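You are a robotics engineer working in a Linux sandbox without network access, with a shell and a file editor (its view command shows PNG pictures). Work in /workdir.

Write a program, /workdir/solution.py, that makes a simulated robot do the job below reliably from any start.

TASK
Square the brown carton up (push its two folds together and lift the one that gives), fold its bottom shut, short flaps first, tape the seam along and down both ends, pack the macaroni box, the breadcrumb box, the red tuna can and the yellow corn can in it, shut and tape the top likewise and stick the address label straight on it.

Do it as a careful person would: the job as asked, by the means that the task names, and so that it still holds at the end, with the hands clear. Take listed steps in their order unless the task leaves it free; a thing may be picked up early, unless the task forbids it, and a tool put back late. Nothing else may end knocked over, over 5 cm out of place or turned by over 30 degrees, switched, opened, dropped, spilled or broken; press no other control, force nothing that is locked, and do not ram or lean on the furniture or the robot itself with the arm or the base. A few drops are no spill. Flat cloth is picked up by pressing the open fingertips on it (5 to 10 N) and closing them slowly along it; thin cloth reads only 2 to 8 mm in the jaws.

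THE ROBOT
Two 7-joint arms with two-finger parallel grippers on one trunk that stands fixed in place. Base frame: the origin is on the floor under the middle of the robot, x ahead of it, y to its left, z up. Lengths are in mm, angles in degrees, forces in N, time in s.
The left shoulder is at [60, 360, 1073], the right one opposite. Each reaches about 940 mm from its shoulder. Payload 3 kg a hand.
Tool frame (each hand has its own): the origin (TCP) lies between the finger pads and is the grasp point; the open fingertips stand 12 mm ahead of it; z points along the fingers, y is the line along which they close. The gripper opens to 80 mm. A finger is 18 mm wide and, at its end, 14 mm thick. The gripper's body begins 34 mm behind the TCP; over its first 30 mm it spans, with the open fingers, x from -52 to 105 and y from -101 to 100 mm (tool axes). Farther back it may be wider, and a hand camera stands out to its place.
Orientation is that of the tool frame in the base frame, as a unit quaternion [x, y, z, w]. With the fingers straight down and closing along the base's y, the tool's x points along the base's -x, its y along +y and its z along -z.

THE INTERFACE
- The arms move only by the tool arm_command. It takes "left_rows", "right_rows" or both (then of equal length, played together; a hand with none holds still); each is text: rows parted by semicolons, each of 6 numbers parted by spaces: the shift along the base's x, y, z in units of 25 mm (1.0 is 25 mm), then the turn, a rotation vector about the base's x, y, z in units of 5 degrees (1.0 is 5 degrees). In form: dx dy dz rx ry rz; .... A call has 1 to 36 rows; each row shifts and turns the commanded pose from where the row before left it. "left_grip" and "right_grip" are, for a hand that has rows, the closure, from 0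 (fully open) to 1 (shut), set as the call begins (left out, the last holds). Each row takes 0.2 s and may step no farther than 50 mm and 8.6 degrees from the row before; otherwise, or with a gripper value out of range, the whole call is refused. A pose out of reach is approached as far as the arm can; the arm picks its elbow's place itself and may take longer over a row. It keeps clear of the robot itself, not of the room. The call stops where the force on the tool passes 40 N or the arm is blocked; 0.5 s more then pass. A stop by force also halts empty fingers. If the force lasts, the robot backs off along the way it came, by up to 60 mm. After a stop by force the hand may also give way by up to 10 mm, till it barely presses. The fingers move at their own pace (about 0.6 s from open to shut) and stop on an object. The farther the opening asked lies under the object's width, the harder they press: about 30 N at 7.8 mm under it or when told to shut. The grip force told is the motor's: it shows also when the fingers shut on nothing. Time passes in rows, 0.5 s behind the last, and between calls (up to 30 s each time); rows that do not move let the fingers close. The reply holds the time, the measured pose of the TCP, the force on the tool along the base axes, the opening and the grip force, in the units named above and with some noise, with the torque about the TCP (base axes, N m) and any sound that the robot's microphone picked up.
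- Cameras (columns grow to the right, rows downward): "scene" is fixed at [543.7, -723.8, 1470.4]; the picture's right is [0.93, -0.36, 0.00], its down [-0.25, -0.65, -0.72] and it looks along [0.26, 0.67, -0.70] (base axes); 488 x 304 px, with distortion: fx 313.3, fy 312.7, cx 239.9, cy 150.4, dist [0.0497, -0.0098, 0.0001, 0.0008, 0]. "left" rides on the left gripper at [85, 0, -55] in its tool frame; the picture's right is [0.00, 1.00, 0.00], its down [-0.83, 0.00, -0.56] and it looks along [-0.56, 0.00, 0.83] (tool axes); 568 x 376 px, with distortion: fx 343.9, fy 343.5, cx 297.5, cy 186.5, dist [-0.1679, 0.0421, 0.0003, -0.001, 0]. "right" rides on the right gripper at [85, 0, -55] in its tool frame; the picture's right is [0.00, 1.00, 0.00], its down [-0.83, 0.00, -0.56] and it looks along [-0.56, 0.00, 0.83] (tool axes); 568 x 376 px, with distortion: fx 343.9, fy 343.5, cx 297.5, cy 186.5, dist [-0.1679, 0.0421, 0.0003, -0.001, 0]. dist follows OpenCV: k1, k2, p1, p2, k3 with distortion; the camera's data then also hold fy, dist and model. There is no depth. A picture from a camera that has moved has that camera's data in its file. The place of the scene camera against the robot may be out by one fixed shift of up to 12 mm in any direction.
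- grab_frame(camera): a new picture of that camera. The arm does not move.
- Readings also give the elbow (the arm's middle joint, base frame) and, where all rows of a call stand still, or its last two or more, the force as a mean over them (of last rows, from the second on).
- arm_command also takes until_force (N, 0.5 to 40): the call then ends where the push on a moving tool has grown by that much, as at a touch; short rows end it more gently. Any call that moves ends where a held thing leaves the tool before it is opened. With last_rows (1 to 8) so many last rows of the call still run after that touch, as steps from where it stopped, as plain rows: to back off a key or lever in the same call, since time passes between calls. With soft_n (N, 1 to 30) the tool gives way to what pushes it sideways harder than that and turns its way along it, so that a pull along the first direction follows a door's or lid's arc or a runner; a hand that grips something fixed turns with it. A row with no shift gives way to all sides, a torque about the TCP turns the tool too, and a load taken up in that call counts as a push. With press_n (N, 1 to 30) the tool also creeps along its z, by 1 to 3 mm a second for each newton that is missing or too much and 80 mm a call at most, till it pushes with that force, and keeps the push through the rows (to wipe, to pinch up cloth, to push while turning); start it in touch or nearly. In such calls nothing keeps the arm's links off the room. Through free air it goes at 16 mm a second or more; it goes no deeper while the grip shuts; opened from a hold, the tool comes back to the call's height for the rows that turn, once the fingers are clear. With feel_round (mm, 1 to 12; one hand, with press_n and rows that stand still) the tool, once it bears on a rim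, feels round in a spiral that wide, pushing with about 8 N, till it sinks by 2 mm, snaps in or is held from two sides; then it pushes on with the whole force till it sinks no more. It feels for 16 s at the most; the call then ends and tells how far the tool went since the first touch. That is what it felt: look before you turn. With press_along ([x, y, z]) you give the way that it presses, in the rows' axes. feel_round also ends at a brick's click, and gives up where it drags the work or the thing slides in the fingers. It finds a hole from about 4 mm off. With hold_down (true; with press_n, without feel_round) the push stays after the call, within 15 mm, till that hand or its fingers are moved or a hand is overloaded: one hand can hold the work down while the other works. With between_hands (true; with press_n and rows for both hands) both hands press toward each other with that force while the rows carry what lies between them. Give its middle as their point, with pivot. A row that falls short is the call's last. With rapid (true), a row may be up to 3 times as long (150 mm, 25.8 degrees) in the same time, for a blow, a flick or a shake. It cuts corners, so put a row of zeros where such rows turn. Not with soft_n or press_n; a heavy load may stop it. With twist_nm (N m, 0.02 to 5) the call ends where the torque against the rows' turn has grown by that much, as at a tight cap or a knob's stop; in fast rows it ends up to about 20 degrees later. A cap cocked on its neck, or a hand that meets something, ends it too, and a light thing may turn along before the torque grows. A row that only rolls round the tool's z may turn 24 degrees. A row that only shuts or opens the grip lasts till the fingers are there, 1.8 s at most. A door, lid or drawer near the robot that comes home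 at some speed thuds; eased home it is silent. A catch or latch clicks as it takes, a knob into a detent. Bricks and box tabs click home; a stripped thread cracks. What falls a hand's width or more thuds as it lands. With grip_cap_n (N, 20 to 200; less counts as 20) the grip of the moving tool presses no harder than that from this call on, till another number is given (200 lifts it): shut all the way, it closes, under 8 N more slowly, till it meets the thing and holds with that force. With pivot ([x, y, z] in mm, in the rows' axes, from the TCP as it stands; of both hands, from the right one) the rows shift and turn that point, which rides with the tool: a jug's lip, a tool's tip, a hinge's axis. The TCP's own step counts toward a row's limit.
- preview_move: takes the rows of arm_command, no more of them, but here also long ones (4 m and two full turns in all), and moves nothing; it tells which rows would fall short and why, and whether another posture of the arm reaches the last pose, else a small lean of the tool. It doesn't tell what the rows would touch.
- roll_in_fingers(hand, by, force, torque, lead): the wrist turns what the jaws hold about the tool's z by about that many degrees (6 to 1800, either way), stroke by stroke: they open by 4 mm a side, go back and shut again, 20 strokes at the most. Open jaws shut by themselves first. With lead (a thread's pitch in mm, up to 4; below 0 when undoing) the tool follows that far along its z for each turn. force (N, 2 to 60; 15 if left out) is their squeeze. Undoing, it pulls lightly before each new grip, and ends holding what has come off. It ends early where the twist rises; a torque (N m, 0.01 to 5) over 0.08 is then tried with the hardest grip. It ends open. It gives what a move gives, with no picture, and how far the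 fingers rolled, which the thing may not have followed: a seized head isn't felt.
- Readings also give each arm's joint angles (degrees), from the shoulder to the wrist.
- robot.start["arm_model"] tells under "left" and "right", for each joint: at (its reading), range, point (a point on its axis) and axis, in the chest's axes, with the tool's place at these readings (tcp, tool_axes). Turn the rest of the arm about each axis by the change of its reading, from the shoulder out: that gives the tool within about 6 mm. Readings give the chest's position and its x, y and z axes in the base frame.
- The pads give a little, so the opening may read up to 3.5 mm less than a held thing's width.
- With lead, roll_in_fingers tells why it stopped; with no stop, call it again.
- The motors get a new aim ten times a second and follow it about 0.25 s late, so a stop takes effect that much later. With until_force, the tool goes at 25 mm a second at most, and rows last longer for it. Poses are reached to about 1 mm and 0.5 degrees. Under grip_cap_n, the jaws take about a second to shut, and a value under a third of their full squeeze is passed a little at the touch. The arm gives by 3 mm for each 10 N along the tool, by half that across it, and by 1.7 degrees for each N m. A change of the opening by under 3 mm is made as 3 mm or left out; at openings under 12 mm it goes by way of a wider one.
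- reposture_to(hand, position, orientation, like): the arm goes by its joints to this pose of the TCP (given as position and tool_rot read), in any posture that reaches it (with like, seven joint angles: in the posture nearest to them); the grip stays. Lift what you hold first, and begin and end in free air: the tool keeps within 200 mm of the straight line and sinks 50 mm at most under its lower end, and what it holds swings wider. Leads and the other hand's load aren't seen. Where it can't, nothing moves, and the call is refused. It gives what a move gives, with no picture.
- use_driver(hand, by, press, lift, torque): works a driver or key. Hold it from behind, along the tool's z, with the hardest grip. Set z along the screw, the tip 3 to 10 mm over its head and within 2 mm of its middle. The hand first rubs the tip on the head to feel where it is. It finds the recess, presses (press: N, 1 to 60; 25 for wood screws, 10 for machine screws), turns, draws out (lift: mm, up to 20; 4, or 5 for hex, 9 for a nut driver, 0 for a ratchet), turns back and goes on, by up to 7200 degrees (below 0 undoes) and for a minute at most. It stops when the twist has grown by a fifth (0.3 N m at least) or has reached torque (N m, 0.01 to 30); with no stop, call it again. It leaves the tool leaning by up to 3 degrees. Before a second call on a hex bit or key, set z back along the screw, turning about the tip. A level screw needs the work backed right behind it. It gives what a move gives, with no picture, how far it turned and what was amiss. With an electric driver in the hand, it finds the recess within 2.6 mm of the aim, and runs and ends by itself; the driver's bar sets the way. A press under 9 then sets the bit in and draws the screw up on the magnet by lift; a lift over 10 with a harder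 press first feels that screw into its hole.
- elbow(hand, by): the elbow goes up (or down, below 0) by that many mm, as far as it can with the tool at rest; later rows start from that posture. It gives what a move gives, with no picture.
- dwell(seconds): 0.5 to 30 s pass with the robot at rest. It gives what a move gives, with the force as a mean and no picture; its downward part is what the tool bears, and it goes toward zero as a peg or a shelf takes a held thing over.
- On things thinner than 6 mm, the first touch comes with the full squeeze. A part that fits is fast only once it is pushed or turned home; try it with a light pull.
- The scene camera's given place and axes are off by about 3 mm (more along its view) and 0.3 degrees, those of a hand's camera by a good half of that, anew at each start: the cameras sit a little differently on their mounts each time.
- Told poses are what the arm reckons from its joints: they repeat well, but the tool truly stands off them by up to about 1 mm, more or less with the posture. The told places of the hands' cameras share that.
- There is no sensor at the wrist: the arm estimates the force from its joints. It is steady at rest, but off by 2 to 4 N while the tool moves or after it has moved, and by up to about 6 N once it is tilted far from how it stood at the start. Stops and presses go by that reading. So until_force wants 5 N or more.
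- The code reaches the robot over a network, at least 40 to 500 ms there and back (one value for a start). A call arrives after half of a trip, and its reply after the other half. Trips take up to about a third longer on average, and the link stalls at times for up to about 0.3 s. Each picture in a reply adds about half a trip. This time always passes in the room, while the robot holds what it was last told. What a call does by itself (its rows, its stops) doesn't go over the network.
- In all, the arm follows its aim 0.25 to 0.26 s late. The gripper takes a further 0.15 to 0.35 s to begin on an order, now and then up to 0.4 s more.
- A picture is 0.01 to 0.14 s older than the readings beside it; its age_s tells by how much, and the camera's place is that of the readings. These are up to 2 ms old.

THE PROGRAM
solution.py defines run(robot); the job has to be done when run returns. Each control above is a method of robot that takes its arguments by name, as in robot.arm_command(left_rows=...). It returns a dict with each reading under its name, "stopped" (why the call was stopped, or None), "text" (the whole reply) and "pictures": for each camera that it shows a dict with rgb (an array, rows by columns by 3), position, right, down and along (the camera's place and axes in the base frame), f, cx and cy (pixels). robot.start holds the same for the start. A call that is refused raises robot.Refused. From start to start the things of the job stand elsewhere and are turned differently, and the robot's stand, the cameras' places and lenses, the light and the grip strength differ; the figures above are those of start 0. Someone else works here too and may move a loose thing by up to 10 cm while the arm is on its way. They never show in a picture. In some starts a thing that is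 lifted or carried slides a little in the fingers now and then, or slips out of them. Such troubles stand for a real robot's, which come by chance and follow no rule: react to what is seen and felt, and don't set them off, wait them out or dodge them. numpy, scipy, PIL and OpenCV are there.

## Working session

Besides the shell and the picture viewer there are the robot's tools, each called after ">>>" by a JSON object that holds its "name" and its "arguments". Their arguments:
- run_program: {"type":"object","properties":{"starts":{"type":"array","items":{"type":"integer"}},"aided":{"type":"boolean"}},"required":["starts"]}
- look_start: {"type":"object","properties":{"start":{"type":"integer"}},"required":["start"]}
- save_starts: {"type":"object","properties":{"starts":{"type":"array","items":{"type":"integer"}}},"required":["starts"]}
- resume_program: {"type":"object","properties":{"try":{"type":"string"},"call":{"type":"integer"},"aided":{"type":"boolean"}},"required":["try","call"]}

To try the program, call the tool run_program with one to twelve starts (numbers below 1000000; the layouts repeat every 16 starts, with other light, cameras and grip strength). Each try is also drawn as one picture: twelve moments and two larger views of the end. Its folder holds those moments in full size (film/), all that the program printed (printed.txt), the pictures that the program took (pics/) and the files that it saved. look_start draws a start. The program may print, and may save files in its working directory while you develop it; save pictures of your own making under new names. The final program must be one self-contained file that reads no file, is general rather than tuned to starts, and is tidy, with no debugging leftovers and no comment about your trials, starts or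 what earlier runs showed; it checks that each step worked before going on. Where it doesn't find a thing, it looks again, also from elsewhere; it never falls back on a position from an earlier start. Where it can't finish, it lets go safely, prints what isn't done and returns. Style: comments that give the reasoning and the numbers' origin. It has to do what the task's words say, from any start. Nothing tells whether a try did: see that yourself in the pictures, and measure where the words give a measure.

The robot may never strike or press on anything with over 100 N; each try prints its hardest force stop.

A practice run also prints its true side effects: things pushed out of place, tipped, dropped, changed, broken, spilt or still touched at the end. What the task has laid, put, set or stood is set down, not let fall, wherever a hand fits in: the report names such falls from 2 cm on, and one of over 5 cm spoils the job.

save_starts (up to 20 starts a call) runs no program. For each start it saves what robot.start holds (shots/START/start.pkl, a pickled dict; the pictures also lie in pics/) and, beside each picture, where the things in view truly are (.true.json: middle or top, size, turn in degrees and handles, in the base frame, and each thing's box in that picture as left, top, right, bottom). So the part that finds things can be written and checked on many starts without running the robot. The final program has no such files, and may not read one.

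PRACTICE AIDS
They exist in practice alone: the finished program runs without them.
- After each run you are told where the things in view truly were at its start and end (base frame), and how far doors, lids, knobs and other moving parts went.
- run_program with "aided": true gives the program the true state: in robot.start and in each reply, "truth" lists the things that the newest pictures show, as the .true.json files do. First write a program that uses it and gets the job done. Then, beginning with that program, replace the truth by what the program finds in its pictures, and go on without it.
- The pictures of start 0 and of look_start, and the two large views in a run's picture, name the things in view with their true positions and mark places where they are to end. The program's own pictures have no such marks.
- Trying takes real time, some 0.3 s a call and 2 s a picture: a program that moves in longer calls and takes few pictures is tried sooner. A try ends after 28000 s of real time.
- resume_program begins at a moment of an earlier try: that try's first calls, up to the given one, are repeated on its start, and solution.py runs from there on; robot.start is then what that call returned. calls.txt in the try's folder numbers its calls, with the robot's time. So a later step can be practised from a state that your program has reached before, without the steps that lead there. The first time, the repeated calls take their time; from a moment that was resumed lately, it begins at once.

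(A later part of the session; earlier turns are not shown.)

```bash
cd /workdir && cat src/j_job.py
```

```text
# How the goods are held for packing: the hand, its lean, the fingertips' depth under the top and distance
# from the middle, and how much the hand swerves to the left as it leaves.
HOLDS = {MACARONI: (R, 33, 12, 15, 0), BREADCRUMBS: (R, 33, 11, 22, 0), TUNA: (L, 28, 12, 0, 0.5), CORN: (L, 10, 12, 0, 0.5)}


def from_side(frame, hand, x, out, up, pitch, edge=-1, yaw=0):
    """The hand comes from its own side, camera on top, with the fingers pitch degrees under the level.
    out is counted from the frame toward that side."""
    return frame.tip((x, SIDE[hand] * out, up), yaw - 90 * SIDE[hand], 90 - pitch, edge=edge)


def away(pose, by, aside):
    """On the way back from a grasp: along the fingers, and a share of that to the left."""
    return shifted(backed(pose, by), aside * by * Y)


class Job:
    """The steps of the job, and what is known of the table."""

    def __init__(self, robot):
        self.hands, self.eyes = Hands(robot), Eyes()
        self.things = {}            # Blocks by name: the goods, and what else a hand has to keep off
        self.set_out = {}           # where goods have been set down to wait
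        self.near_edge = self.left_edge = None
        self.flat = None            # the middle of the flat carton
        self.fold = None            # where its left fold is to lie for squaring
        self.work = None            # where the carton is worked on from then on: the middle of its foot
        self.carton = None          # the squared carton: the middle of its rim, x along the seam
        self.gun = self.label = None

    def steps(self):
        return [('make room for the carton', self.make_room),
                ('square the carton up', self.square_up),
                ('stand it bottom up', self.upend),
                ('fold the short bottom flaps', self.crease_short_flaps),
                ('turn its seam toward the robot', self.swing_round),
                ('shut the bottom', self.shut_bottom),
                ('tape the bottom', self.tape),
                ('stand it upright', self.stand_upright),
                ('open its top wide', self.open_top),
                ('pack the macaroni box', self.pack_macaroni),
                ('pack the breadcrumb box', self.pack_breadcrumbs),
                ('pack the tuna can', self.pack_tuna),
                ('pack the corn can', self.pack_corn),
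                ('shut the top', self.shut_top),
                ('tape the top', self.tape),
                ('stick the label on', self.stick_label)]

    # Looking

    def look(self, hand):
        return self.eyes.view(self.hands.call('grab_frame', camera=hand)['pictures'][hand], hand, self.hands)

    def view(self, hand, target, along, tilt, distance):
        """The pose from which the hand's camera looks at the target, along an azimuth and tilted from
        straight down, or more if the arm needs that. The camera is set at 34 degrees to the fingers."""
        for tilt in range(tilt, tilt + 25, 6):
            rot = leaning(along + 180, 34 - tilt)
            pose = target - distance * (heading(along) * sind(tilt) - Z * cosd(tilt)) - rot @ CAMERA, rot
            if self.hands.reaches(hand, pose):
                break
        return pose

    def safe_height(self):
        """Over the goods, the gun and the feeder, and over the carton's flaps once it stands."""
        return (self.carton.origin[2] if self.carton else TABLE) + 150

    def from_above(self, see, *known, which=(L, R)):
        """What see makes of pictures from high over the table, taken from more places until it is sure."""
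        views = []
        places = [{L: (500, 90), R: (590, -380)}, {L: (620, 0), R: (500, -520)}, {L: (560, 280), R: (650, -430)}]
        for place in places:
            self.hands.travel({h: (vec(*place[h], 1130), leaning(180)) for h in which}, self.safe_height(),
                              gaps={h: 80 for h in which})
            views += [self.look(h) for h in which]
            try:
                return see(views, *known)
            except NotSeen:
                if place is places[-1]:
                    raise

    def close_in(self, hand, see, known, hover):
        """Take the hand to hover(place) and look from there, since someone may have moved the thing while
        the hand was on its way. Gives the thing's place."""
        for _ in range(4):
            self.hands.travel({hand: hover(known)}, self.safe_height(), gaps={hand: 80})
            try:
                seen = see([self.look(hand)], known)
                if np.linalg.norm(seen.origin - known.origin) < 12:
                    return seen
                known = seen
            except NotSeen:
                known = self.from_above(see, known, which=[hand])
        raise Trouble('what the hand went for would not stay in its place')

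    def take_stock(self, views):
        """Find all that lies on the table beside the flat carton."""
        if not self.work:
            self.near_edge, self.left_edge = see_table(views)
        self.set_flat(see_flat(views, self.flat))
        for name in SIZES:
            hidden = name == BREADCRUMBS and self.things[MACARONI].origin[2] > TABLE + 10
            if not hidden:
                self.things[name] = see_goods(views, name, self.things.get(name))
        self.gun, self.label = see_gun(views, self.gun), see_label(views, self.label)
        self.things['gun'] = Block(self.gun.moved(93, -15, -29), (310, 60, 58))
        self.things['tape roll'] = Block(self.gun.moved(126, 26, -29), (110, 110, 58), cylinder=True)
        self.things['feeder'] = Block(self.label.moved(72, 0, -75), (145, 120, 76))

    def set_flat(self, flat):
        self.flat = flat
        self.things['flat'] = Block(flat, (2 * FLAP + WALL, LENGTH + WIDTH, 12))

    def look_at_carton(self, which=(L, R), along=45):
        target = self.carton.point(10, 0, -45)
        self.hands.travel({h: self.view(h, target, -along * SIDE[h], 40, 460) for h in which},
                          self.carton.origin[2] + 170, gaps={h: 80 for h in which})
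        for hand in which:
            self.hands.unwind(hand)
        return [self.look(h) for h in which]

    def check_carton(self, long_flaps, short_flaps, which=(L, R), sides=(45, 30, 60)):
        """Measure where the carton stands, and make sure that its flaps stand at about these angles."""
        for along in sides:
            views = self.look_at_carton(which, along)
            try:
                self.carton = see_carton(views, self.carton, long_flaps, short_flaps)
                return views
            except NotSeen:
                if along == sides[-1]:
                    raise

    def park(self, hand):
        middle = self.work.origin[1] if self.work else -100
        return vec(520, middle + 340 * SIDE[hand], 1100), leaning(180)

    def travel_alone(self, hand, pose, gap=80):
        """One hand goes to work while the other gets out of its way."""
        other = L if hand == R else R
        self.hands.travel({hand: pose, other: self.park(other)}, self.safe_height(), gaps={hand: gap})

    def let_go(self):
        """Put back what a hand still holds, and take both hands up out of the way."""
        hands = self.hands
        hands.settle((L, R))
        for hand in (R, L):
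            with suppress(Trouble, hands.robot.Refused):
                if hand in hands.holds:
                    width, pose = hands.holds[hand]
                    hands.put(hand, pose, self.safe_height(), width + 14)
            with suppress(Trouble, hands.robot.Refused):
                hands.grip(hand, max(hands.gap(hand), 20))
                hands.meets(hand, backed(hands.aim[hand], 30))
            with suppress(Trouble, hands.robot.Refused):
                hands.travel({hand: self.park(hand)}, self.safe_height())

    # Moving the goods

    def clearance(self, points, but, also=()):
        return min(thing.distance(points) for thing in [*also, *(t for name, t in self.things.items() if name not in but)])

    def fits(self, hand, pose, gap, but, aside=0, also=()):
        """Whether the hand gets down to this pose and away again, with a few mm to spare."""
        for p in (pose, away(pose, 30, aside), away(pose, 90, aside), shifted(away(pose, 90, aside), 50 * Z)):
            points = hand_points(p, gap)
            if points[:, 2].min() < TABLE + 2 or self.clearance(points, but, also) < 3:
                return False
        return all(self.hands.reaches(hand, shifted(p, 3 * unit(pose[0] - SHOULDER[hand])))
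                   for p in (pose, away(pose, 90, aside)))

    def still_there(self, hand, name):
        """Take a close look, since someone may have moved the thing while the hand was on its way."""
        thing = self.things[name]
        with suppress(NotSeen):
            seen = see_goods([self.look(hand)], name, thing)
            if np.linalg.norm(seen.origin - thing.origin) < 8 and abs(seen.turned_from(thing)) < 8:
                self.things[name] = seen
                return True
        self.things[name] = self.from_above(see_goods, name, thing)
        return False

    def pick(self, hand, name, choose, aside=0):
        """Take a thing, or tell that there is no way to. choose() gives the grasp for where it lies now, as
        Block.grasp takes it."""
        hands = self.hands
        for _ in range(6):
            thing, grasp = self.things[name], choose()
            if not grasp:
                return False
            self.travel_alone(hand, away(thing.grasp(*grasp), 90, aside))
            if not self.still_there(hand, name):
                continue
            pose = self.things[name].grasp(grasp[0] + self.things[name].turned_from(thing), *grasp[1:])
            hands.move(hand, away(pose, 35, aside), gap=thing.size[1] + 16)
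            if hands.take_hold(hand, pose, thing.size[1]):
                with suppress(Slipped):
                    hands.move(hand, shifted(pose, 8 * Z), shifted(away(pose, 80, aside), 8 * Z), step=20)
                    return True
            hands.move(hand, hands.aim[hand], away(pose, 90, aside), gap=thing.size[1] + 16)
        raise Trouble('could not take hold of the ' + name)

    def shift_goods(self, hand, name, spots):
        """Move a thing to the first of these places that the hand can take it to."""
        hands, gap, depth = self.hands, SIZES[name][1] + 16, SIZES[name][2] / 2 - 1
        plan = []

        def grasps(thing, leans=(0, 12, 24, 35)):
            # Leaning and rolling add to the reach, but rolled pads lie askew on the thing.
            cameras = (90, 105, 75, 120, 60, 150, 30, 180, 0, -30, 210) if thing.cylinder else (thing.yaw, thing.yaw + 180)
            rolls = (0,) if thing.cylinder else (0, -5, 5, -10, 10, -15, 15)
            return sorted(product(cameras, leans, rolls, [depth]), key=lambda g: g[1] + 8 * abs(g[2]))

        def gets_down(pose):
            return self.fits(hand, pose, gap, [name]) and all(
                self.clearance(hand_points(shifted(pose, up * Z), gap), [name]) > 3 for up in (40, 80, 120))

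        def choose():
            thing = self.things[name]
            for grasp in grasps(thing):
                if self.fits(hand, thing.grasp(*grasp), gap, [name]):
                    for goal in map(thing.at, spots):
                        for same in grasps(goal, [grasp[1]]):
                            if same[2] == grasp[2] and gets_down(goal.grasp(*same)):
                                plan[:] = goal, goal.grasp(*same)
                                return grasp

        self.set_out.pop(name, None)
        for _ in range(5):
            if not self.pick(hand, name, choose):
                self.slide_goods(hand, name, spots)
            else:
                try:
                    hands.put(hand, plan[1], self.safe_height(), gap - 2)
                    self.things[name] = self.set_out[name] = plan[0]
                    hands.move(hand, backed(hands.aim[hand], 70), step=25)
                except Slipped:
                    self.things[name] = self.from_above(see_goods, name)
            if self.waits(name):
                return
        raise Trouble('found no way to move the ' + name)

    def waits(self, name):
        return name in self.set_out and np.linalg.norm(self.things[name].origin - self.set_out[name].origin) < 8

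    def slide_goods(self, to_hand, name, spots):
        """Slide a thing that can't be gripped, with the fingertips on its top: it holds to them better than
        to the table. A can goes straight to one of the spots if it can; else the thing goes toward a shoulder
        and into the open. Leaning by 45 degrees, the hand reaches farthest."""
        hands, thing = self.hands, self.things[name]

        def on_top(hand, along, swerve, lean, by=0, up=0):
            reach = Frame(thing.point(along, 0, 0) + by, azimuth(thing.origin - SHOULDER[hand]) + swerve)
            return reach.tip((-4, 0, thing.size[2] + up), 0, lean, edge=-1)

        def room(by):
            outline = thing.outline() + by
            return min(self.clearance(outline, [name]), outline[:, 0].min() - self.near_edge + 8,
                       self.left_edge - outline[:, 1].max() + 8)

        moves = [heading(a) * length for a in range(0, 360, 15) for length in (20, 35, 50, 65)]
        moves.sort(key=lambda by: np.linalg.norm(thing.origin + by - SHOULDER[to_hand]) - min(room(by), 25))
        straight = [spot.origin - thing.origin for spot in spots if thing.distance(spot.origin[None]) < 80]
        moves = [by for by in (straight if thing.cylinder else []) + moves if min(room(0.6 * by), room(by)) > 8]
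        touches = product((to_hand, L if to_hand == R else R), (0,) if thing.cylinder else (0, -20, 20),
                          (0, -20, 20, -40, 40, -60), (45, 35, 20, 8))
        ways = ((touch, by) for touch in touches if self.fits(touch[0], on_top(*touch), 0, [name])
                for by in moves[:20] if self.fits(touch[0], on_top(*touch, by), 0, [name]))
        touch, by = next(ways, (None, None))
        if touch is None:
            raise Trouble('the %s is out of reach' % name)
        hand = touch[0]
        self.travel_alone(hand, backed(on_top(*touch), 90))
        if self.still_there(hand, name):
            goal, thing = thing.at(Frame(thing.origin + by, thing.yaw)), self.things[name]
            by = goal.origin - thing.origin
            hands.move(hand, on_top(*touch, 0, 12), gap=0)
            # Aimed 6 mm too low, the arm presses with about 10 N.
            hands.move(hand, on_top(*touch, 0, -6), on_top(*touch, by, -6), step=6)
            self.things[name] = goal
            if thing.cylinder and any(np.allclose(spot.origin, goal.origin) for spot in spots):
                self.set_out[name] = goal
            hands.move(hand, on_top(*touch, by, 20), backed(on_top(*touch, by, 20), 70), step=25)
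            hands.grip(hand, 80)
            self.still_there(hand, name)

    def make_room(self):
        """Bring the flat carton to where both hands reach all round it, and the goods to where they can
< truncated lines 288-578 >
...ush = self.hands, self.on_long_flap
        hands.travel({L: push(L, 45, 25), R: push(R, 40, 15)}, self.safe_height(), gaps={L: 80, R: 0})
        hands.move(R, *(push(R, angle) for angle in range(40, 96, 5)), step=10)
        self.hold_shut()

    def across_seam(self, angle, up=0):
        """The left hand at the near end, one finger on each long flap once its own has come down to 90."""
        out, high = on_flap(angle, 55)
        return from_side(self.carton, L, -70, WIDTH / 2 + out - 20, high + up, 40, yaw=40)

    def hold_shut(self):
        """The left hand takes over from the right one. Aimed 12 mm too low, it presses with about 18 N and
        so holds the carton still."""
        hands, carton, hold = self.hands, self.carton, self.across_seam
        hands.move(L, hold(45, 30), gap=62)
        hands.move(L, *(hold(angle) for angle in range(45, 91, 5)), hold(90, -12), step=8)
        hands.move(R, from_side(carton, R, 70, 26, 30, 36), from_side(carton, R, 70, 120, 80, 30), step=20)

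    # Taping

    def tape(self):
        """Tape the seam that the left hand holds shut, and again if the strip doesn't show all along."""
        hands = self.hands
        for _ in range(3):
            # Seen square-on, the two ends show best where they are.
            self.check_carton(90, 90, [R], sides=(90, 75, 45))
            self.take_gun()
            with suppress(Slipped):
                with suppress(Stopped):
                    self.run_gun()
                hands.put(R, hands.holds[R][1], self.safe_height(), 60)
                hands.shift(R, 150 * Z)
            hands.move(L, shifted(hands.aim[L], 85 * Z), from_side(self.carton, L, -10, 130, 85, 22), step=20)
            with suppress(NotSeen):
                views = self.check_carton(90, 90)
                self.travel_alone(R, self.carton.tip((LENGTH / 2 + 55, 0, 45), 0, 20))
                views.append(self.look(R))
                hands.travel({R: self.view(R, self.carton.point(-LENGTH / 2, 0, -20), 0, 55, 250)}, self.safe_height())
                if shows_tape(views + [self.look(R)], self.carton):
                    return
            self.shut_again()
        raise Trouble('the tape would not go on')

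    def take_gun(self):
        """Grip the handle as near the heavy roll as the fingers get, 48 mm from its middle."""
        hands = self.hands

        def on_handle(gun, up):
            return gun.point(48, 0, up), leaning(gun.yaw + 180)

        for _ in range(4):
            self.gun = self.close_in(R, see_gun, self.gun, lambda gun: on_handle(gun, 100))
            hands.move(R, on_handle(self.gun, 40), gap=60)
            with suppress(Slipped):
                if hands.take_hold(R, on_handle(self.gun, 0), 22):
                    return hands.move(R, on_handle(self.gun, 150), step=25)
            hands.grip(R, 60)
        raise Trouble('could not take hold of the tape gun')

    def run_gun(self):
        """Run the gun's roller (12 mm in radius) up the far end, along the seam and down the near end. The
        strip breaks off half way down a wall, 52 mm from the rim, so it begins and ends just short of that."""
        hands, carton = self.hands, self.carton

        def roller(x, up, tilt, y=0):
            """The handle is tilted up from the level toward the robot. With the gun straight in the jaws,
            the roller is at (-188, -34, 0) in the tool's axes."""
            rot = carton.rot @ turn(Y, tilt - 90) @ leaning(90, 90)
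            return carton.point(x, y, up) - rot @ vec(-188, -34, 0), rot

        def roll(*stages, **options):
            hands.move(R, *(roller(*stage) for stage in stages), **options)

        # The gun's weight can turn it in the jaws, which takes the roller up to 65 mm to the left. Brought
        # against the carton's right wall with its flat side, 29 mm from the middle, it turns back.
        wall = -WIDTH / 2 - CARD - 29
        hands.travel({R: roller(40, 50, 86, wall - 90)}, self.safe_height())
        roll((40, -25, 86, wall - 90), (40, -25, 86, wall - 70))
        roll((40, -25, 86, wall), (40, -25, 86, wall - 10), step=6)
        roll((60, 45, 86, wall - 10), (160, 45, 80), (140, -47, 86), step=30)
        # Aimed 10 mm into a wall, the roller presses with the 5 N at which the handle pries the jaws open.
        hands.heard = ''
        roll((125, -47, 86), (113, -47, 86), step=5)
        roll((113, 3, 86), *((110 + 3 * cosd(a), 3 + 8 * sind(a), 86) for a in (30, 60, 90)), (70, 10.5, 80), step=6)
        if 'rip' not in hands.heard:
            return roll((75, 40, 80), (160, 60, 80))
        # The tape now holds the far end, and the left hand makes way for the gun.
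        hands.move(L, from_side(carton, L, -70, 0, 30, 40, yaw=40), from_side(carton, L, -50, 60, 30, 22),
                   from_side(carton, L, -10, 55, 20, 22), gap=80)
        hands.move(L, from_side(carton, L, -10, 55, -8, 22), step=6)
        roll((-20, 10, 70), (-104, 9, 50), step=12)
        # Round the near corner the roller keeps its distance, or it would stay on top.
        roll(*((-111 - (11 + WIDE) * sind(a), 1 + 9 * cosd(a), 50 - a / 6) for a in (20, 45, 70, 90)),
             (-121 - WIDE, -8, 30), (-115, -16, 25), (-115, -46, 25), step=6, swing=4)
        # Drawn away, the tape tears off.
        roll((-150, -46, 25), (-205, -40, 45), (-205, 100, 60), step=20)

    def stand_upright(self):
        half = vec(LENGTH / 2 + CARD, WIDTH / 2 + CARD, (UPENDED_RIM + CARD - TABLE) / 2)
        between = self.work.moved(-25, 0, 0)
        self.quarter_turn(self.carton.moved(0, 0, TABLE - UPENDED_RIM), half, (-30, 60), -55, between)
        self.quarter_turn(between, half[::-1], (-3, 42), -90, self.work)
        self.carton = self.work.moved(0, 0, UPRIGHT_RIM - TABLE)

    # Packing

    def open_top(self):
        self.check_carton(0, 0)
        self.spread_long_flaps(85)

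    def place_open_carton(self, goal):
        """Bring the open carton to the goal, unless it is seen there already."""
        self.drag_carton(goal, -45, 0)
        self.things.update(open_carton(self.carton))

    def packing_grasp(self, name, thing, rim, spare=0):
        """A grasp that holds the thing the way that it has to be held inside the carton, or None."""
        hand, lean, depth, along, aside = HOLDS[name]
        cameras = range(0, 360, 15) if thing.cylinder else (thing.yaw, thing.yaw + 180)
        carton = open_carton(rim).values()
        for roll in (0,) if spare else (0, -4, 4, -8, 8):
            for camera in sorted(cameras, key=lambda camera: abs(wrapped(camera + 90 * SIDE[hand]))):
                grasp = camera, lean, roll, depth, along
                if self.fits(hand, thing.grasp(*grasp), thing.size[1] + 16 + spare, [name, 'flat'], aside, carton):
                    return grasp

    def take(self, name):
        """Take a thing for packing. Where it can't be held that way it is moved to a better place first,
        and if it has got close to the carton, the carton makes way for that."""
        hand, aside = HOLDS[name][0], HOLDS[name][-1]
        for _ in range(3):
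            if self.pick(hand, name, lambda: self.packing_grasp(name, self.things[name], self.carton), aside):
                return
            home, spots = self.carton, self.good_spots(name)
            if 0 < SIDE[hand] * (self.things[name].origin[1] - home.origin[1]) < 200:
                aside_places = (home.moved(0, -SIDE[hand] * by, 0) for by in (120, 90, 60, 30))
                self.place_open_carton(next((place for place in aside_places if self.clearance(
                    open_carton(place)['carton'].outline(), open_carton(place)) > 10), home))
            self.shift_goods(hand, name, spots)
            self.place_open_carton(home)
        raise Trouble('found no way to take the ' + name)

    def pack(self, name, y, lay, colour, height, least):
        """Take a thing, bring it in at this y and lay it down. It counts as packed when at least so many
        square mm of its colour show inside, at the height of its top."""
        hands, (hand, lean) = self.hands, HOLDS[name][:2]

        def at(x, up, roll=0):
            """By the fingertips' x and height in the carton, and their roll toward its far end."""
            return self.carton.tip((x, y, up), -90 * SIDE[hand], lean, SIDE[hand] * roll)

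        for _ in range(3):
            self.place_open_carton(self.carton)
            self.take(name)
            with suppress(Slipped):
                # The hand's body is only 18 mm shorter than the carton, so it goes in rolled, one end after
                # the other, each well clear of its flap's edge.
                hands.travel({hand: at(14, 125, 12)}, self.safe_height())
                hands.move(hand, at(14, 70, 12), step=20)
                if hands.meets(hand, at(14, 45, 12), at(3, 35, 12), at(3, 5, 12), at(0, -10, 0)):
                    hands.move(hand, at(14, 125, 12), step=15)
                    self.let_go()
                    continue
                lay(at)
            up = hands.aim[hand][0][2] - at(0, 0)[0][2]
            if up < 125:
                hands.move(hand, at(0, max(up, -10)), at(0, 130), step=15)
            self.travel_alone(hand, self.view(hand, self.carton.point(0, 0, -60), 90 * SIDE[hand], 0, 300))
            if area_inside(self.look(hand), self.carton, colour, height) > least:
                del self.things[name]
                return
            self.things[name] = self.from_above(see_goods, name)
        raise Trouble('the %s did not get into the carton' % name)

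    def pack_macaroni(self):
        """The hand only reaches the carton's middle, and its camera needs it to lean. Rolled, it stands
        the box on an edge farther along, so that it comes to lie on the inner flap; the opening fingers
        then push it to the far end."""
        hands = self.hands

        def lay(at):
            hands.meets(R, at(12, -40, 12), at(23, -56, 22), force=12)
            hands.grip(R, 80)
            hands.move(R, at(20, -45, 18), at(0, -40, 0), step=8)
            hands.move(R, at(-10, -48, -8), gap=0, step=4)
            hands.meets(R, at(-10, -66, -8), at(0, -68, 0), force=12)
            hands.grip(R, 80)
            hands.grip(R, 60)

        self.pack(MACARONI, 30, lay, 'blue', 44, 1500)

    def pack_breadcrumbs(self):
        def lay(at):
            self.hands.meets(R, at(-3, -77), force=12)
            self.hands.grip(R, 62)

        self.pack(BREADCRUMBS, 30, lay, 'orange', 34, 800)

    def pack_can(self, name, y, least):
        """The cans go on the breadcrumb box; lower down, the hand could not set them side by side. Each
        lid shows as 2400 square mm of grey."""
        top = SIZES[BREADCRUMBS][2] + SIZES[name][2]

        def lay(at):
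            self.hands.meets(L, at(-3, top - WALL - 12), force=12)
            self.hands.grip(L, 68)

        self.pack(name, y - 5 * sind(HOLDS[name][1]), lay, 'grey', top, least)

    def pack_tuna(self):
        self.pack_can(TUNA, -27, 1200)

    def pack_corn(self):
        self.pack_can(CORN, 37, 3400)

    def shut_top(self):
        """The goods now weigh the carton down, so one hand can crease the short flaps in turn."""
        hands = self.hands
        self.check_carton(-45, 0)

        def push(end, angle, off=CARD):
            out, up = on_flap(angle, 60, off)
            roll = np.interp(angle, [0, 45], [-10, 0]) if end > 0 else 0      # adds to the reach
            return self.carton.tip((end * (LENGTH / 2 + out + 14), -5, up - CARD), 90, 35, roll, edge=-1)

        self.travel_alone(R, shifted(push(1, 0, 12), 40 * Z), gap=0)
        for end in (1, -1):
            hands.move(R, shifted(push(end, 0, 12), 40 * Z), push(end, 0, 12))
            hands.move(R, *(push(end, angle) for angle in range(0, 111, 5)), step=10)
            hands.wait(15)
            hands.move(R, *(push(end, angle, 10) for angle in range(100, 30, -12)), shifted(push(end, 30, 10), 45 * Z))
        self.check_carton(-45, 75)
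        self.shut_long_flaps(-57)

    # The label

    def stick_label(self):
        """Lay the label along the seam on the left half of the top, and measure how it lies."""
        for _ in range(3):
            self.lay_label(self.carton.moved(0, 35, CARD))
            views = self.check_carton(90, 90)
            with suppress(NotSeen):
                label = see_label(views, self.carton.moved(-LABEL[0] / 2, 35, 0))
                if np.linalg.norm(label.point(LABEL[0] / 2, 0, 0) - self.carton.origin) < 70:
                    askew = wrapped(label.yaw - self.carton.yaw, 180)
                    if abs(askew) > 5:
                        raise Trouble('it lies %.0f degrees askew' % askew)
                    return
        raise Trouble('the label did not come off its feeder')

    def lay_label(self, top):
        """Pinch the label's free end, peel it off, and lay it down with its middle on top."""
        hands = self.hands

        def pinch(frame, x, up):
            """The jaws one over the other, pointing 42 degrees down: the body then clears the table."""
            return frame.tip((x, 0, up), 90, 0, -48)

        def swung(angle, radius):
            """Round the label's far edge, which touches first and stays put."""
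            return pinch(top, LABEL[0] / 2 - radius * cosd(angle), radius * sind(angle))

        def dab(x, up):
            return from_side(top, R, x, 0, up, 38)

        hands.travel({R: self.park(R)}, self.safe_height())
        self.label = self.close_in(L, see_label, self.label,
                                   lambda label: self.view(L, label.point(50, 0, 0), label.yaw, 38, 200))
        hands.travel({L: pinch(self.label, -20, 10)}, UPRIGHT_RIM + 100, gaps={L: 40})
        hands.move(L, pinch(self.label, 15, 2), step=10)
        # The pinch tilts the stiff free end into line with the fingers, so the hand rises as they shut.
        hands.grip(L, 18)
        hands.move(L, pinch(self.label, 16, 14), step=4)
        hands.grip(L, 0)
        hands.move(L, pinch(self.label, 15, 18), pinch(self.label, -5, 42), step=6)
        hands.move(L, pinch(self.label, -85, 100), step=10)
        hands.travel({L: swung(52, 115)}, UPRIGHT_RIM + 130)
        hands.move(L, swung(52, 104), swung(40, 103.5), swung(25, 102.5), swung(11, 99), step=5)
        # The right fingertips press the far end on, so that the label stays when the left ones slide off it.
        hands.travel({R: dab(42, 25)}, UPRIGHT_RIM + 120, gaps={R: 0})
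        hands.move(R, dab(42, -5), step=6)
        hands.grip(L, 12)
        hands.move(L, backed(hands.aim[L], 30), step=3)
        hands.move(L, backed(hands.aim[L], 90))
        hands.travel({L: self.park(L)}, UPRIGHT_RIM + 120)
        for last, x in ((42, 0), (0, -40)):
            hands.move(R, dab(last, 40), dab(x, 40))
            hands.move(R, dab(x, -5), step=8)
        hands.move(R, dab(-40, 40))
```

```bash
cd /workdir && sed -n 286,580p src/j_job.py
```

```text
    def make_room(self):
        """Bring the flat carton to where both hands reach all round it, and the goods to where they can
        still be taken once the carton stands in front of them. A fresh look decides each move."""
        self.from_above(self.take_stock)
        if not self.work:
            self.choose_places()
        # Behind the right end of the flat carton there is room for one box only, so they are stacked.
        stack = [self.work.moved(160, y, 0, 90) for y in (-145, -155, -165)]
        for _ in range(14):
            can = self.can_to_move()
            beside = [self.things[name] for name in BOXES if self.things[name].origin[0] < stack[0].origin[0] - 10]
            left = min([self.fold.origin[1]] + [box.outline()[:, 1].min() - 10 for box in beside if box.origin[1] > self.flat.origin[1]])
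            goal = Frame((self.work.origin[0], left - 185, TABLE))
            lower, upper = (self.things[name] for name in BOXES)
            if can:
                self.shift_goods(L, *can)
            elif np.linalg.norm(self.flat.origin - goal.origin) > 6 or abs(self.flat.yaw) > 2.5:
                self.slide_flat(goal)
            elif np.linalg.norm(lower.origin - stack[1].origin) > 20:
                self.shift_goods(R, BREADCRUMBS, stack)
            elif upper.origin[2] < TABLE + 10:
                self.shift_goods(R, MACARONI, [lower.moved(0, 0, lower.size[2])])
            else:
                return
            self.from_above(self.take_stock)
        raise Trouble('the things would not stay in their places')

    def choose_places(self):
        """The carton stays as far right as it lies, away from the feeder, with its flaps ending just over the
        table's edge, where a hand can get low."""
        x, roll = self.near_edge + 120, self.things['tape roll'].outline()[:, 1].max()
        fold = max(self.flat.origin[1] + 185, -160)         # the left hand reaches no farther
        # At first the right hand needs 45 mm between the flat carton, 370 mm wide, and the tape roll.
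        self.fold = Frame((x, max(fold, roll + 415), TABLE))
        # Later the left hand has to reach down into the carton, and the cans need table beside it.
        self.work = Frame((x, max(max(fold, roll + 370) - LENGTH / 2, min(-175, self.left_edge - 230)), TABLE))

    def can_to_move(self):
        """A can that has to move, and places for it. One that has no good place yet may wait for its turn,
        unless it is in the way; then the other one has to give up its place."""
        cans = sorted(CANS, key=lambda name: -self.things[name].origin[1])
        strays = [name for name in cans if not (self.waits(name) or self.stands_well(name, self.things[name], 0))]
        urgent = any(self.in_the_way(self.things[name], 0) for name in strays)
        for name in strays + [name for name in cans if urgent and name not in strays]:
            spots = self.good_spots(name)
            if spots:
                return name, spots
        if urgent:
            raise Trouble('there is no room for the cans')

    def in_the_way(self, can, spare):
        """Of the wall that swings over the left fold in squaring, or of the hand that pushes there."""
        x, y, _ = can.origin - self.work.origin
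        return (x < 170 and y < LENGTH / 2 + 80 + spare or
                can.distance(hand_points(self.fold.tip((-8, 0, 1), 90, -1.5, edge=-1), 48)) < 4 + spare / 2)

    def stands_well(self, name, thing, spare):
        """Whether a thing can stay where it is until it is taken for packing."""
        if not self.carton and self.in_the_way(thing, spare):
            return False
        rim = self.carton or self.work.moved(0, 0, UPRIGHT_RIM - TABLE)
        return bool(self.packing_grasp(name, thing, rim, 6 + spare))

    def good_spots(self, name):
        """Free places for a thing to wait in, the best first: beside the carton, on the side of its hand.
        Only the tuna can is low enough to stand under the left hand's camera, so it leaves the table's front
        to the corn."""
        thing, side = self.things[name], SIDE[HOLDS[name][0]]
        best = vec(self.near_edge + (38 if name == CORN else 128), self.work.origin[1] + side * 240, TABLE)
        ys = np.arange(self.left_edge - 32, self.work.origin[1] - 300, -10)
        grid = [Frame((x, y, TABLE), 90) for x in self.near_edge + np.arange(38, 300, 15) for y in ys
                if side * (y - self.work.origin[1]) > 150]
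        grid.sort(key=lambda spot: np.linalg.norm((spot.origin - best) * (1, 2, 0)))
        free = (spot for spot in grid if self.clearance(thing.at(spot).outline(), [name, 'flat']) > 30)
        return list(islice((spot for spot in free if self.stands_well(name, thing.at(spot), 6)), 8))

    def slide_flat(self, goal):
        """Slide and turn the flat carton by two fingertips on its middle."""
        hands, flat = self.hands, self.flat
        self.travel_alone(R, self.view(R, flat.point(25, 0, 0), 0, 25, 370))
        flat = see_flat([self.look(R)], flat)
        hands.travel({R: flat.tip((0, 0, 30), 180)}, TABLE + 100)
        if hands.meets(R, flat.tip((0, 0, 0), 180), force=6):
            press = hands.aim[R][0][2] - 12 - TABLE - 5
            pulled = Frame((goal.origin[0], flat.origin[1], TABLE))
            hands.move(R, *(f.tip((0, 0, press), 180) for f in (flat, pulled, goal)), step=15, swing=3)
            self.set_flat(goal)
        hands.shift(R, 30 * Z)

    # Setting the carton up

    def square_up(self):
        """Push the folds together and lift the right one, which gives; then bend the carton well past
        square, since the creases spring back by a third."""
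        for _ in range(3):
            if self.lift_fold():
                break
            self.make_room()
        else:
            raise Trouble('the fold would not rise')
        del self.things['flat']
        for seconds in (10, 20, 30):
            self.bend_past_square(seconds)
            self.carton = self.fold.moved(2, -111, WIDTH + 2 * CARD)
            with suppress(NotSeen):
                self.carton = see_tube(self.look_at_carton(), self.carton)
                if abs(self.carton.shear) < 6:
                    return
                self.fold = self.carton.moved(-2, 111 + WIDTH / 2 * sind(self.carton.shear), -WIDTH - 2 * CARD)
        raise Trouble('it would not stay square')

    def on_right_fold(self, angle, push=0, lower=0):
        """The right fold swings round the far end of the lower long wall. The fingers touch it this much
        above their tips; past square, the tips lie on the short wall, as far from the fold."""
        radius = WIDTH - lower * (angle > 90)
        out, up = -radius * cosd(angle), radius * sind(angle) - lower * (angle <= 90)
        return self.fold.tip((0, out - LENGTH + push, 3.8 + up), 90, edge=1)

    def lift_fold(self):
        """Open the flat carton to 60 degrees between both hands, and tell whether it came along."""
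        hands, right = self.hands, self.on_right_fold
        self.fold = self.flat.moved(0, 185, 0)

        def left(push, up=0):
            return self.fold.tip((-8, -push, 1.1 + up), 90, -1.5, edge=-1)

        hands.travel({L: left(-7, 60), R: right(2, -7, -60)}, TABLE + 150, gaps={L: 48, R: 48})
        hands.follow({L: [left(-7, 4)], R: [right(2, -7, -4)]})
        # 14 mm too far on each side, the arms press with 25 N, enough for the fingertips to lift by.
        hands.follow({L: [left(-7), left(14)], R: [right(2, -7), right(2, 14)]}, step=4)
        angles = [*range(4, 25, 2), *range(27, 61, 3)]
        pushes = np.interp(angles, [8, 25, 40], [14, 3, 0])
        hands.follow({L: [left(push) for push in pushes], R: [right(*a) for a in zip(angles, pushes)]}, step=10)
        # Its springing back holds the right hand 5 mm off its aim.
        if np.linalg.norm(hands.pose(R)[0] - hands.aim[R][0]) < 2.8:
            hands.follow({h: [shifted(hands.aim[h], 50 * Z)] for h in (L, R)})
            return False
        # The right hand now passes over the tape roll, so the carton can go back toward it.
        self.fold = self.fold.moved(0, min(0, self.work.origin[1] + LENGTH / 2 - self.fold.origin[1]), 0)
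        hands.follow({L: [left(0)], R: [right(60)]}, step=6)
        hands.wait(3)
        hands.move(R, *(right(angle, -7) for angle in range(54, 10, -6)))
        return True

    def bend_past_square(self, seconds):
        """The carton stays ajar by about 20 degrees. The left fingers go in from the table's edge and hold
        the lowest flap down, while the right ones push the short wall on until it stops, at 135 degrees."""
        hands, right = self.hands, self.on_right_fold

        def pin(x, up):
            return self.fold.tip((x, -WIDTH, up), 180, -60, edge=1)

        hands.travel({L: pin(-156, 7.5), R: right(14, -8, 10)}, self.safe_height(), gaps={L: 60, R: 48})
        hands.move(L, pin(-112, 6.5), step=10)
        hands.move(L, pin(-112, -2.5), step=3)
        hands.move(R, *(right(angle, 0, 15) for angle in range(18, 139, 6)), step=20)
        hands.wait(seconds)
        hands.move(R, *(right(angle, -5, 15) for angle in range(132, 55, -8)))
        hands.move(L, pin(-112, 6.5), pin(-165, 7.5), step=20)

    def quarter_turn(self, start, half, grip, roll, goal):
        """Clamp the carton between the fingertips of both hands and tip it forward by 90 degrees.

        start and goal lie under its middle, half is half its size, grip is (x, z) from its middle and
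        roll is the hands' turn at the start, chosen so that they stay over the things on the table.
        """
        hands = self.hands

        def poses(angle, out, lift=0):
            share = angle / 90
            foot = Frame(start.origin + share * (goal.origin - start.origin), start.yaw * (1 - share))
            middle = foot.point(0, 0, lift + half[0] * sind(angle) + half[2] * cosd(angle))
            both = {}
            for h in (L, R):
                rot = foot.rot @ turn(Y, angle + roll) @ leaning(-90 * SIDE[h], 65)
                touch = middle + foot.rot @ turn(Y, angle) @ vec(grip[0], SIDE[h] * (half[1] + out), grip[1])
                both[h] = touch - 12 * rot[:, 2] - 9 * rot[:, 0], rot
            return both

        def follow(*stages, **options):
            hands.follow({h: [poses(*stage)[h] for stage in stages] for h in (L, R)}, **options)

        hands.travel(poses(0, 16), TABLE + 260, gaps={L: 36, R: 36})
        # Aimed 4 mm into the carton, each hand presses with about 6 N; it weighs 1 N.
        follow((0, -4), step=5)
        follow(*((angle, -4, 15) for angle in range(0, 91, 6)), step=20)
        follow((90, -4), step=5)
        follow((90, 14), (90, 14, 45), (90, 40, 70), step=15)
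        hands.travel({h: (hands.aim[h][0], leaning(-90 * SIDE[h], 65)) for h in (L, R)}, TABLE + 120)

    def upend(self):
        goal = self.work.moved(-18, 0, 0)
        self.quarter_turn(self.carton.moved(0, 0, -WIDTH - 2 * CARD),
                          (FLAP + WALL / 2 + 1, LENGTH / 2 + CARD, WIDTH / 2 + CARD), (-24, 42), -40, goal)
        self.carton = goal.moved(0, 0, UPENDED_RIM - TABLE, -90)

    def crease_short_flaps(self):
        """Fold both short flaps in at once, so that the light carton isn't pushed away, and hold them
        past shut until the creases have set. The hands' bodies stay outside the upright long flaps."""
        self.check_carton(0, 0)
        hands, hinges = self.hands, self.carton.moved(0, 0, -CARD, 90)

        def poses(inward, up, pitch):
            return {h: from_side(hinges, h, 0, LENGTH / 2 - inward, up, pitch) for h in (L, R)}

        def follow(*stages, **options):
            hands.follow({h: [poses(*stage)[h] for stage in stages] for h in (L, R)}, **options)

        hands.travel(poses(-40, 45, 22), TABLE + 300, gaps={L: 50, R: 50})
        follow((-15, 45, 22))
        follow((-4, 45, 22), (12, 44, 22), (24, 38, 22), (26, 20, 25), (24, 4, 28), (21, -9, 32), (19, -12, 35),
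               (17, -17, 40), step=6)
        hands.wait(20)
        follow((20, 30, 30), (-30, 50, 30), step=15)

    def drag_carton(self, goal, long_flaps, short_flaps):
        """Slide and turn the standing carton by its right long flap, until it is seen at the goal."""
        hands = self.hands

        def pinch(frame):
            out, up = on_flap(angle, 41, 2)
            return frame.tip((0, -WIDTH / 2 - out, up), 180, 0, angle)

        for _ in range(4):
            self.check_carton(long_flaps, short_flaps)
            start = self.carton
            if abs(start.yaw - goal.yaw) < 5 and np.linalg.norm(start.origin - goal.origin) < 15:
                return
            angle = start.right_flap if long_flaps else 0
            self.travel_alone(R, backed(pinch(start), 60), gap=30)
            hands.move(R, pinch(start))
            if hands.grip(R, 0) > 1:
                way = map(Frame, np.linspace(start.origin, goal.origin, 16), np.linspace(start.yaw, goal.yaw, 16))
                hands.move(R, *map(pinch, way))
                self.carton = goal
            hands.grip(R, 30)
            hands.move(R, backed(hands.aim[R], 60))
        raise Trouble('the carton did not follow the hand')

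    def swing_round(self):
        """The hands can then come at both long flaps from the sides, and the gun can run along the seam
        toward the robot."""
        self.drag_carton(self.work.moved(0, 0, UPENDED_RIM - TABLE), 0, 77)

    def spread_long_flaps(self, angle):
        """Bend both long flaps outward, out of the hands' way; a good half of the angle stays."""
        hands = self.hands

        def poses(out, up):
            return {h: self.carton.tip((0, SIDE[h] * (WIDTH / 2 + out), up), 90 * SIDE[h], -8, edge=1) for h in (L, R)}

        def follow(*stages, **options):
            hands.follow({h: [poses(*stage)[h] for stage in stages] for h in (L, R)}, **options)

        hands.travel(poses(70, 130), self.carton.origin[2] + 140, gaps={L: 50, R: 50})
        follow((-10, 100), (-10, 58))
        follow(*(on_flap(-a, 58, 0) for a in np.linspace(5, angle, 8)), step=8)
        hands.wait(3)
        follow(*(on_flap(-a, 58, -6) for a in (60, 40, 20)), (30, 120))

    def shut_bottom(self):
        self.spread_long_flaps(65)
        self.check_carton(-33, 77)
        self.shut_long_flaps(-42)

    def on_long_flap(self, hand, angle, off=CARD):
        """On the outer face of the hand's own long flap, the left hand nearer the robot. The fingertips don't
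        slide on card, so they follow the flap's arc; the hand steepens as it sinks, and then bears with its
        lower edge."""
        pitch = np.interp(angle, [45, 85], [15, 36])
        edge = 1 if angle < pitch else -1
        out, up = on_flap(angle, 61 + 9 * edge, off)
        return from_side(self.carton, hand, -45 if hand == L else 70, WIDTH / 2 + out, up, pitch, edge)

    def shut_long_flaps(self, spread):
        """Fold the long flaps over the short ones. The left hand is left holding both down."""
        hands, carton, push = self.hands, self.carton, self.on_long_flap
        # The open right fingers keep both short flaps down until the left long flap is over them.
        hands.travel({L: from_side(carton, L, -45, 175, 60, 15), R: from_side(carton, R, 0, 3, 130, 55)},
                     self.safe_height(), gaps={L: 80, R: 80})
        hands.follow({L: [push(L, spread, 15)], R: [from_side(carton, R, 0, 3, 55, 55)]})
        hands.move(R, from_side(carton, R, 0, 3, -13, 55), step=10)
        hands.move(L, *(push(L, angle) for angle in range(spread + 2, 53, 5)), step=8)
        hands.move(R, from_side(carton, R, 0, 12, 40, 55), from_side(carton, R, 0, 22, 120, 55), step=20)
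        hands.move(L, *(push(L, angle) for angle in range(55, 101, 5)), step=8)
        hands.move(R, from_side(carton, R, 70, 170, 130, 30), push(R, spread, 15), gap=0)
        hands.move(R, *(push(R, angle) for angle in [*range(spread + 2, 95, 5), 95]), step=10)
        hands.move(L, *(push(L, angle) for angle in range(90, 44, -9)), push(L, 45, 25), step=15)
        self.hold_shut()

    def shut_again(self):
        """Creased long flaps spring back to about 50 degrees when they are let go untaped."""
        hands, push = self.hands, self.on_long_flap
        hands.travel({L: push(L, 45, 25), R: push(R, 40, 15)}, self.safe_height(), gaps={L: 80, R: 0})
        hands.move(R, *(push(R, angle) for angle in range(40, 96, 5)), step=10)
```

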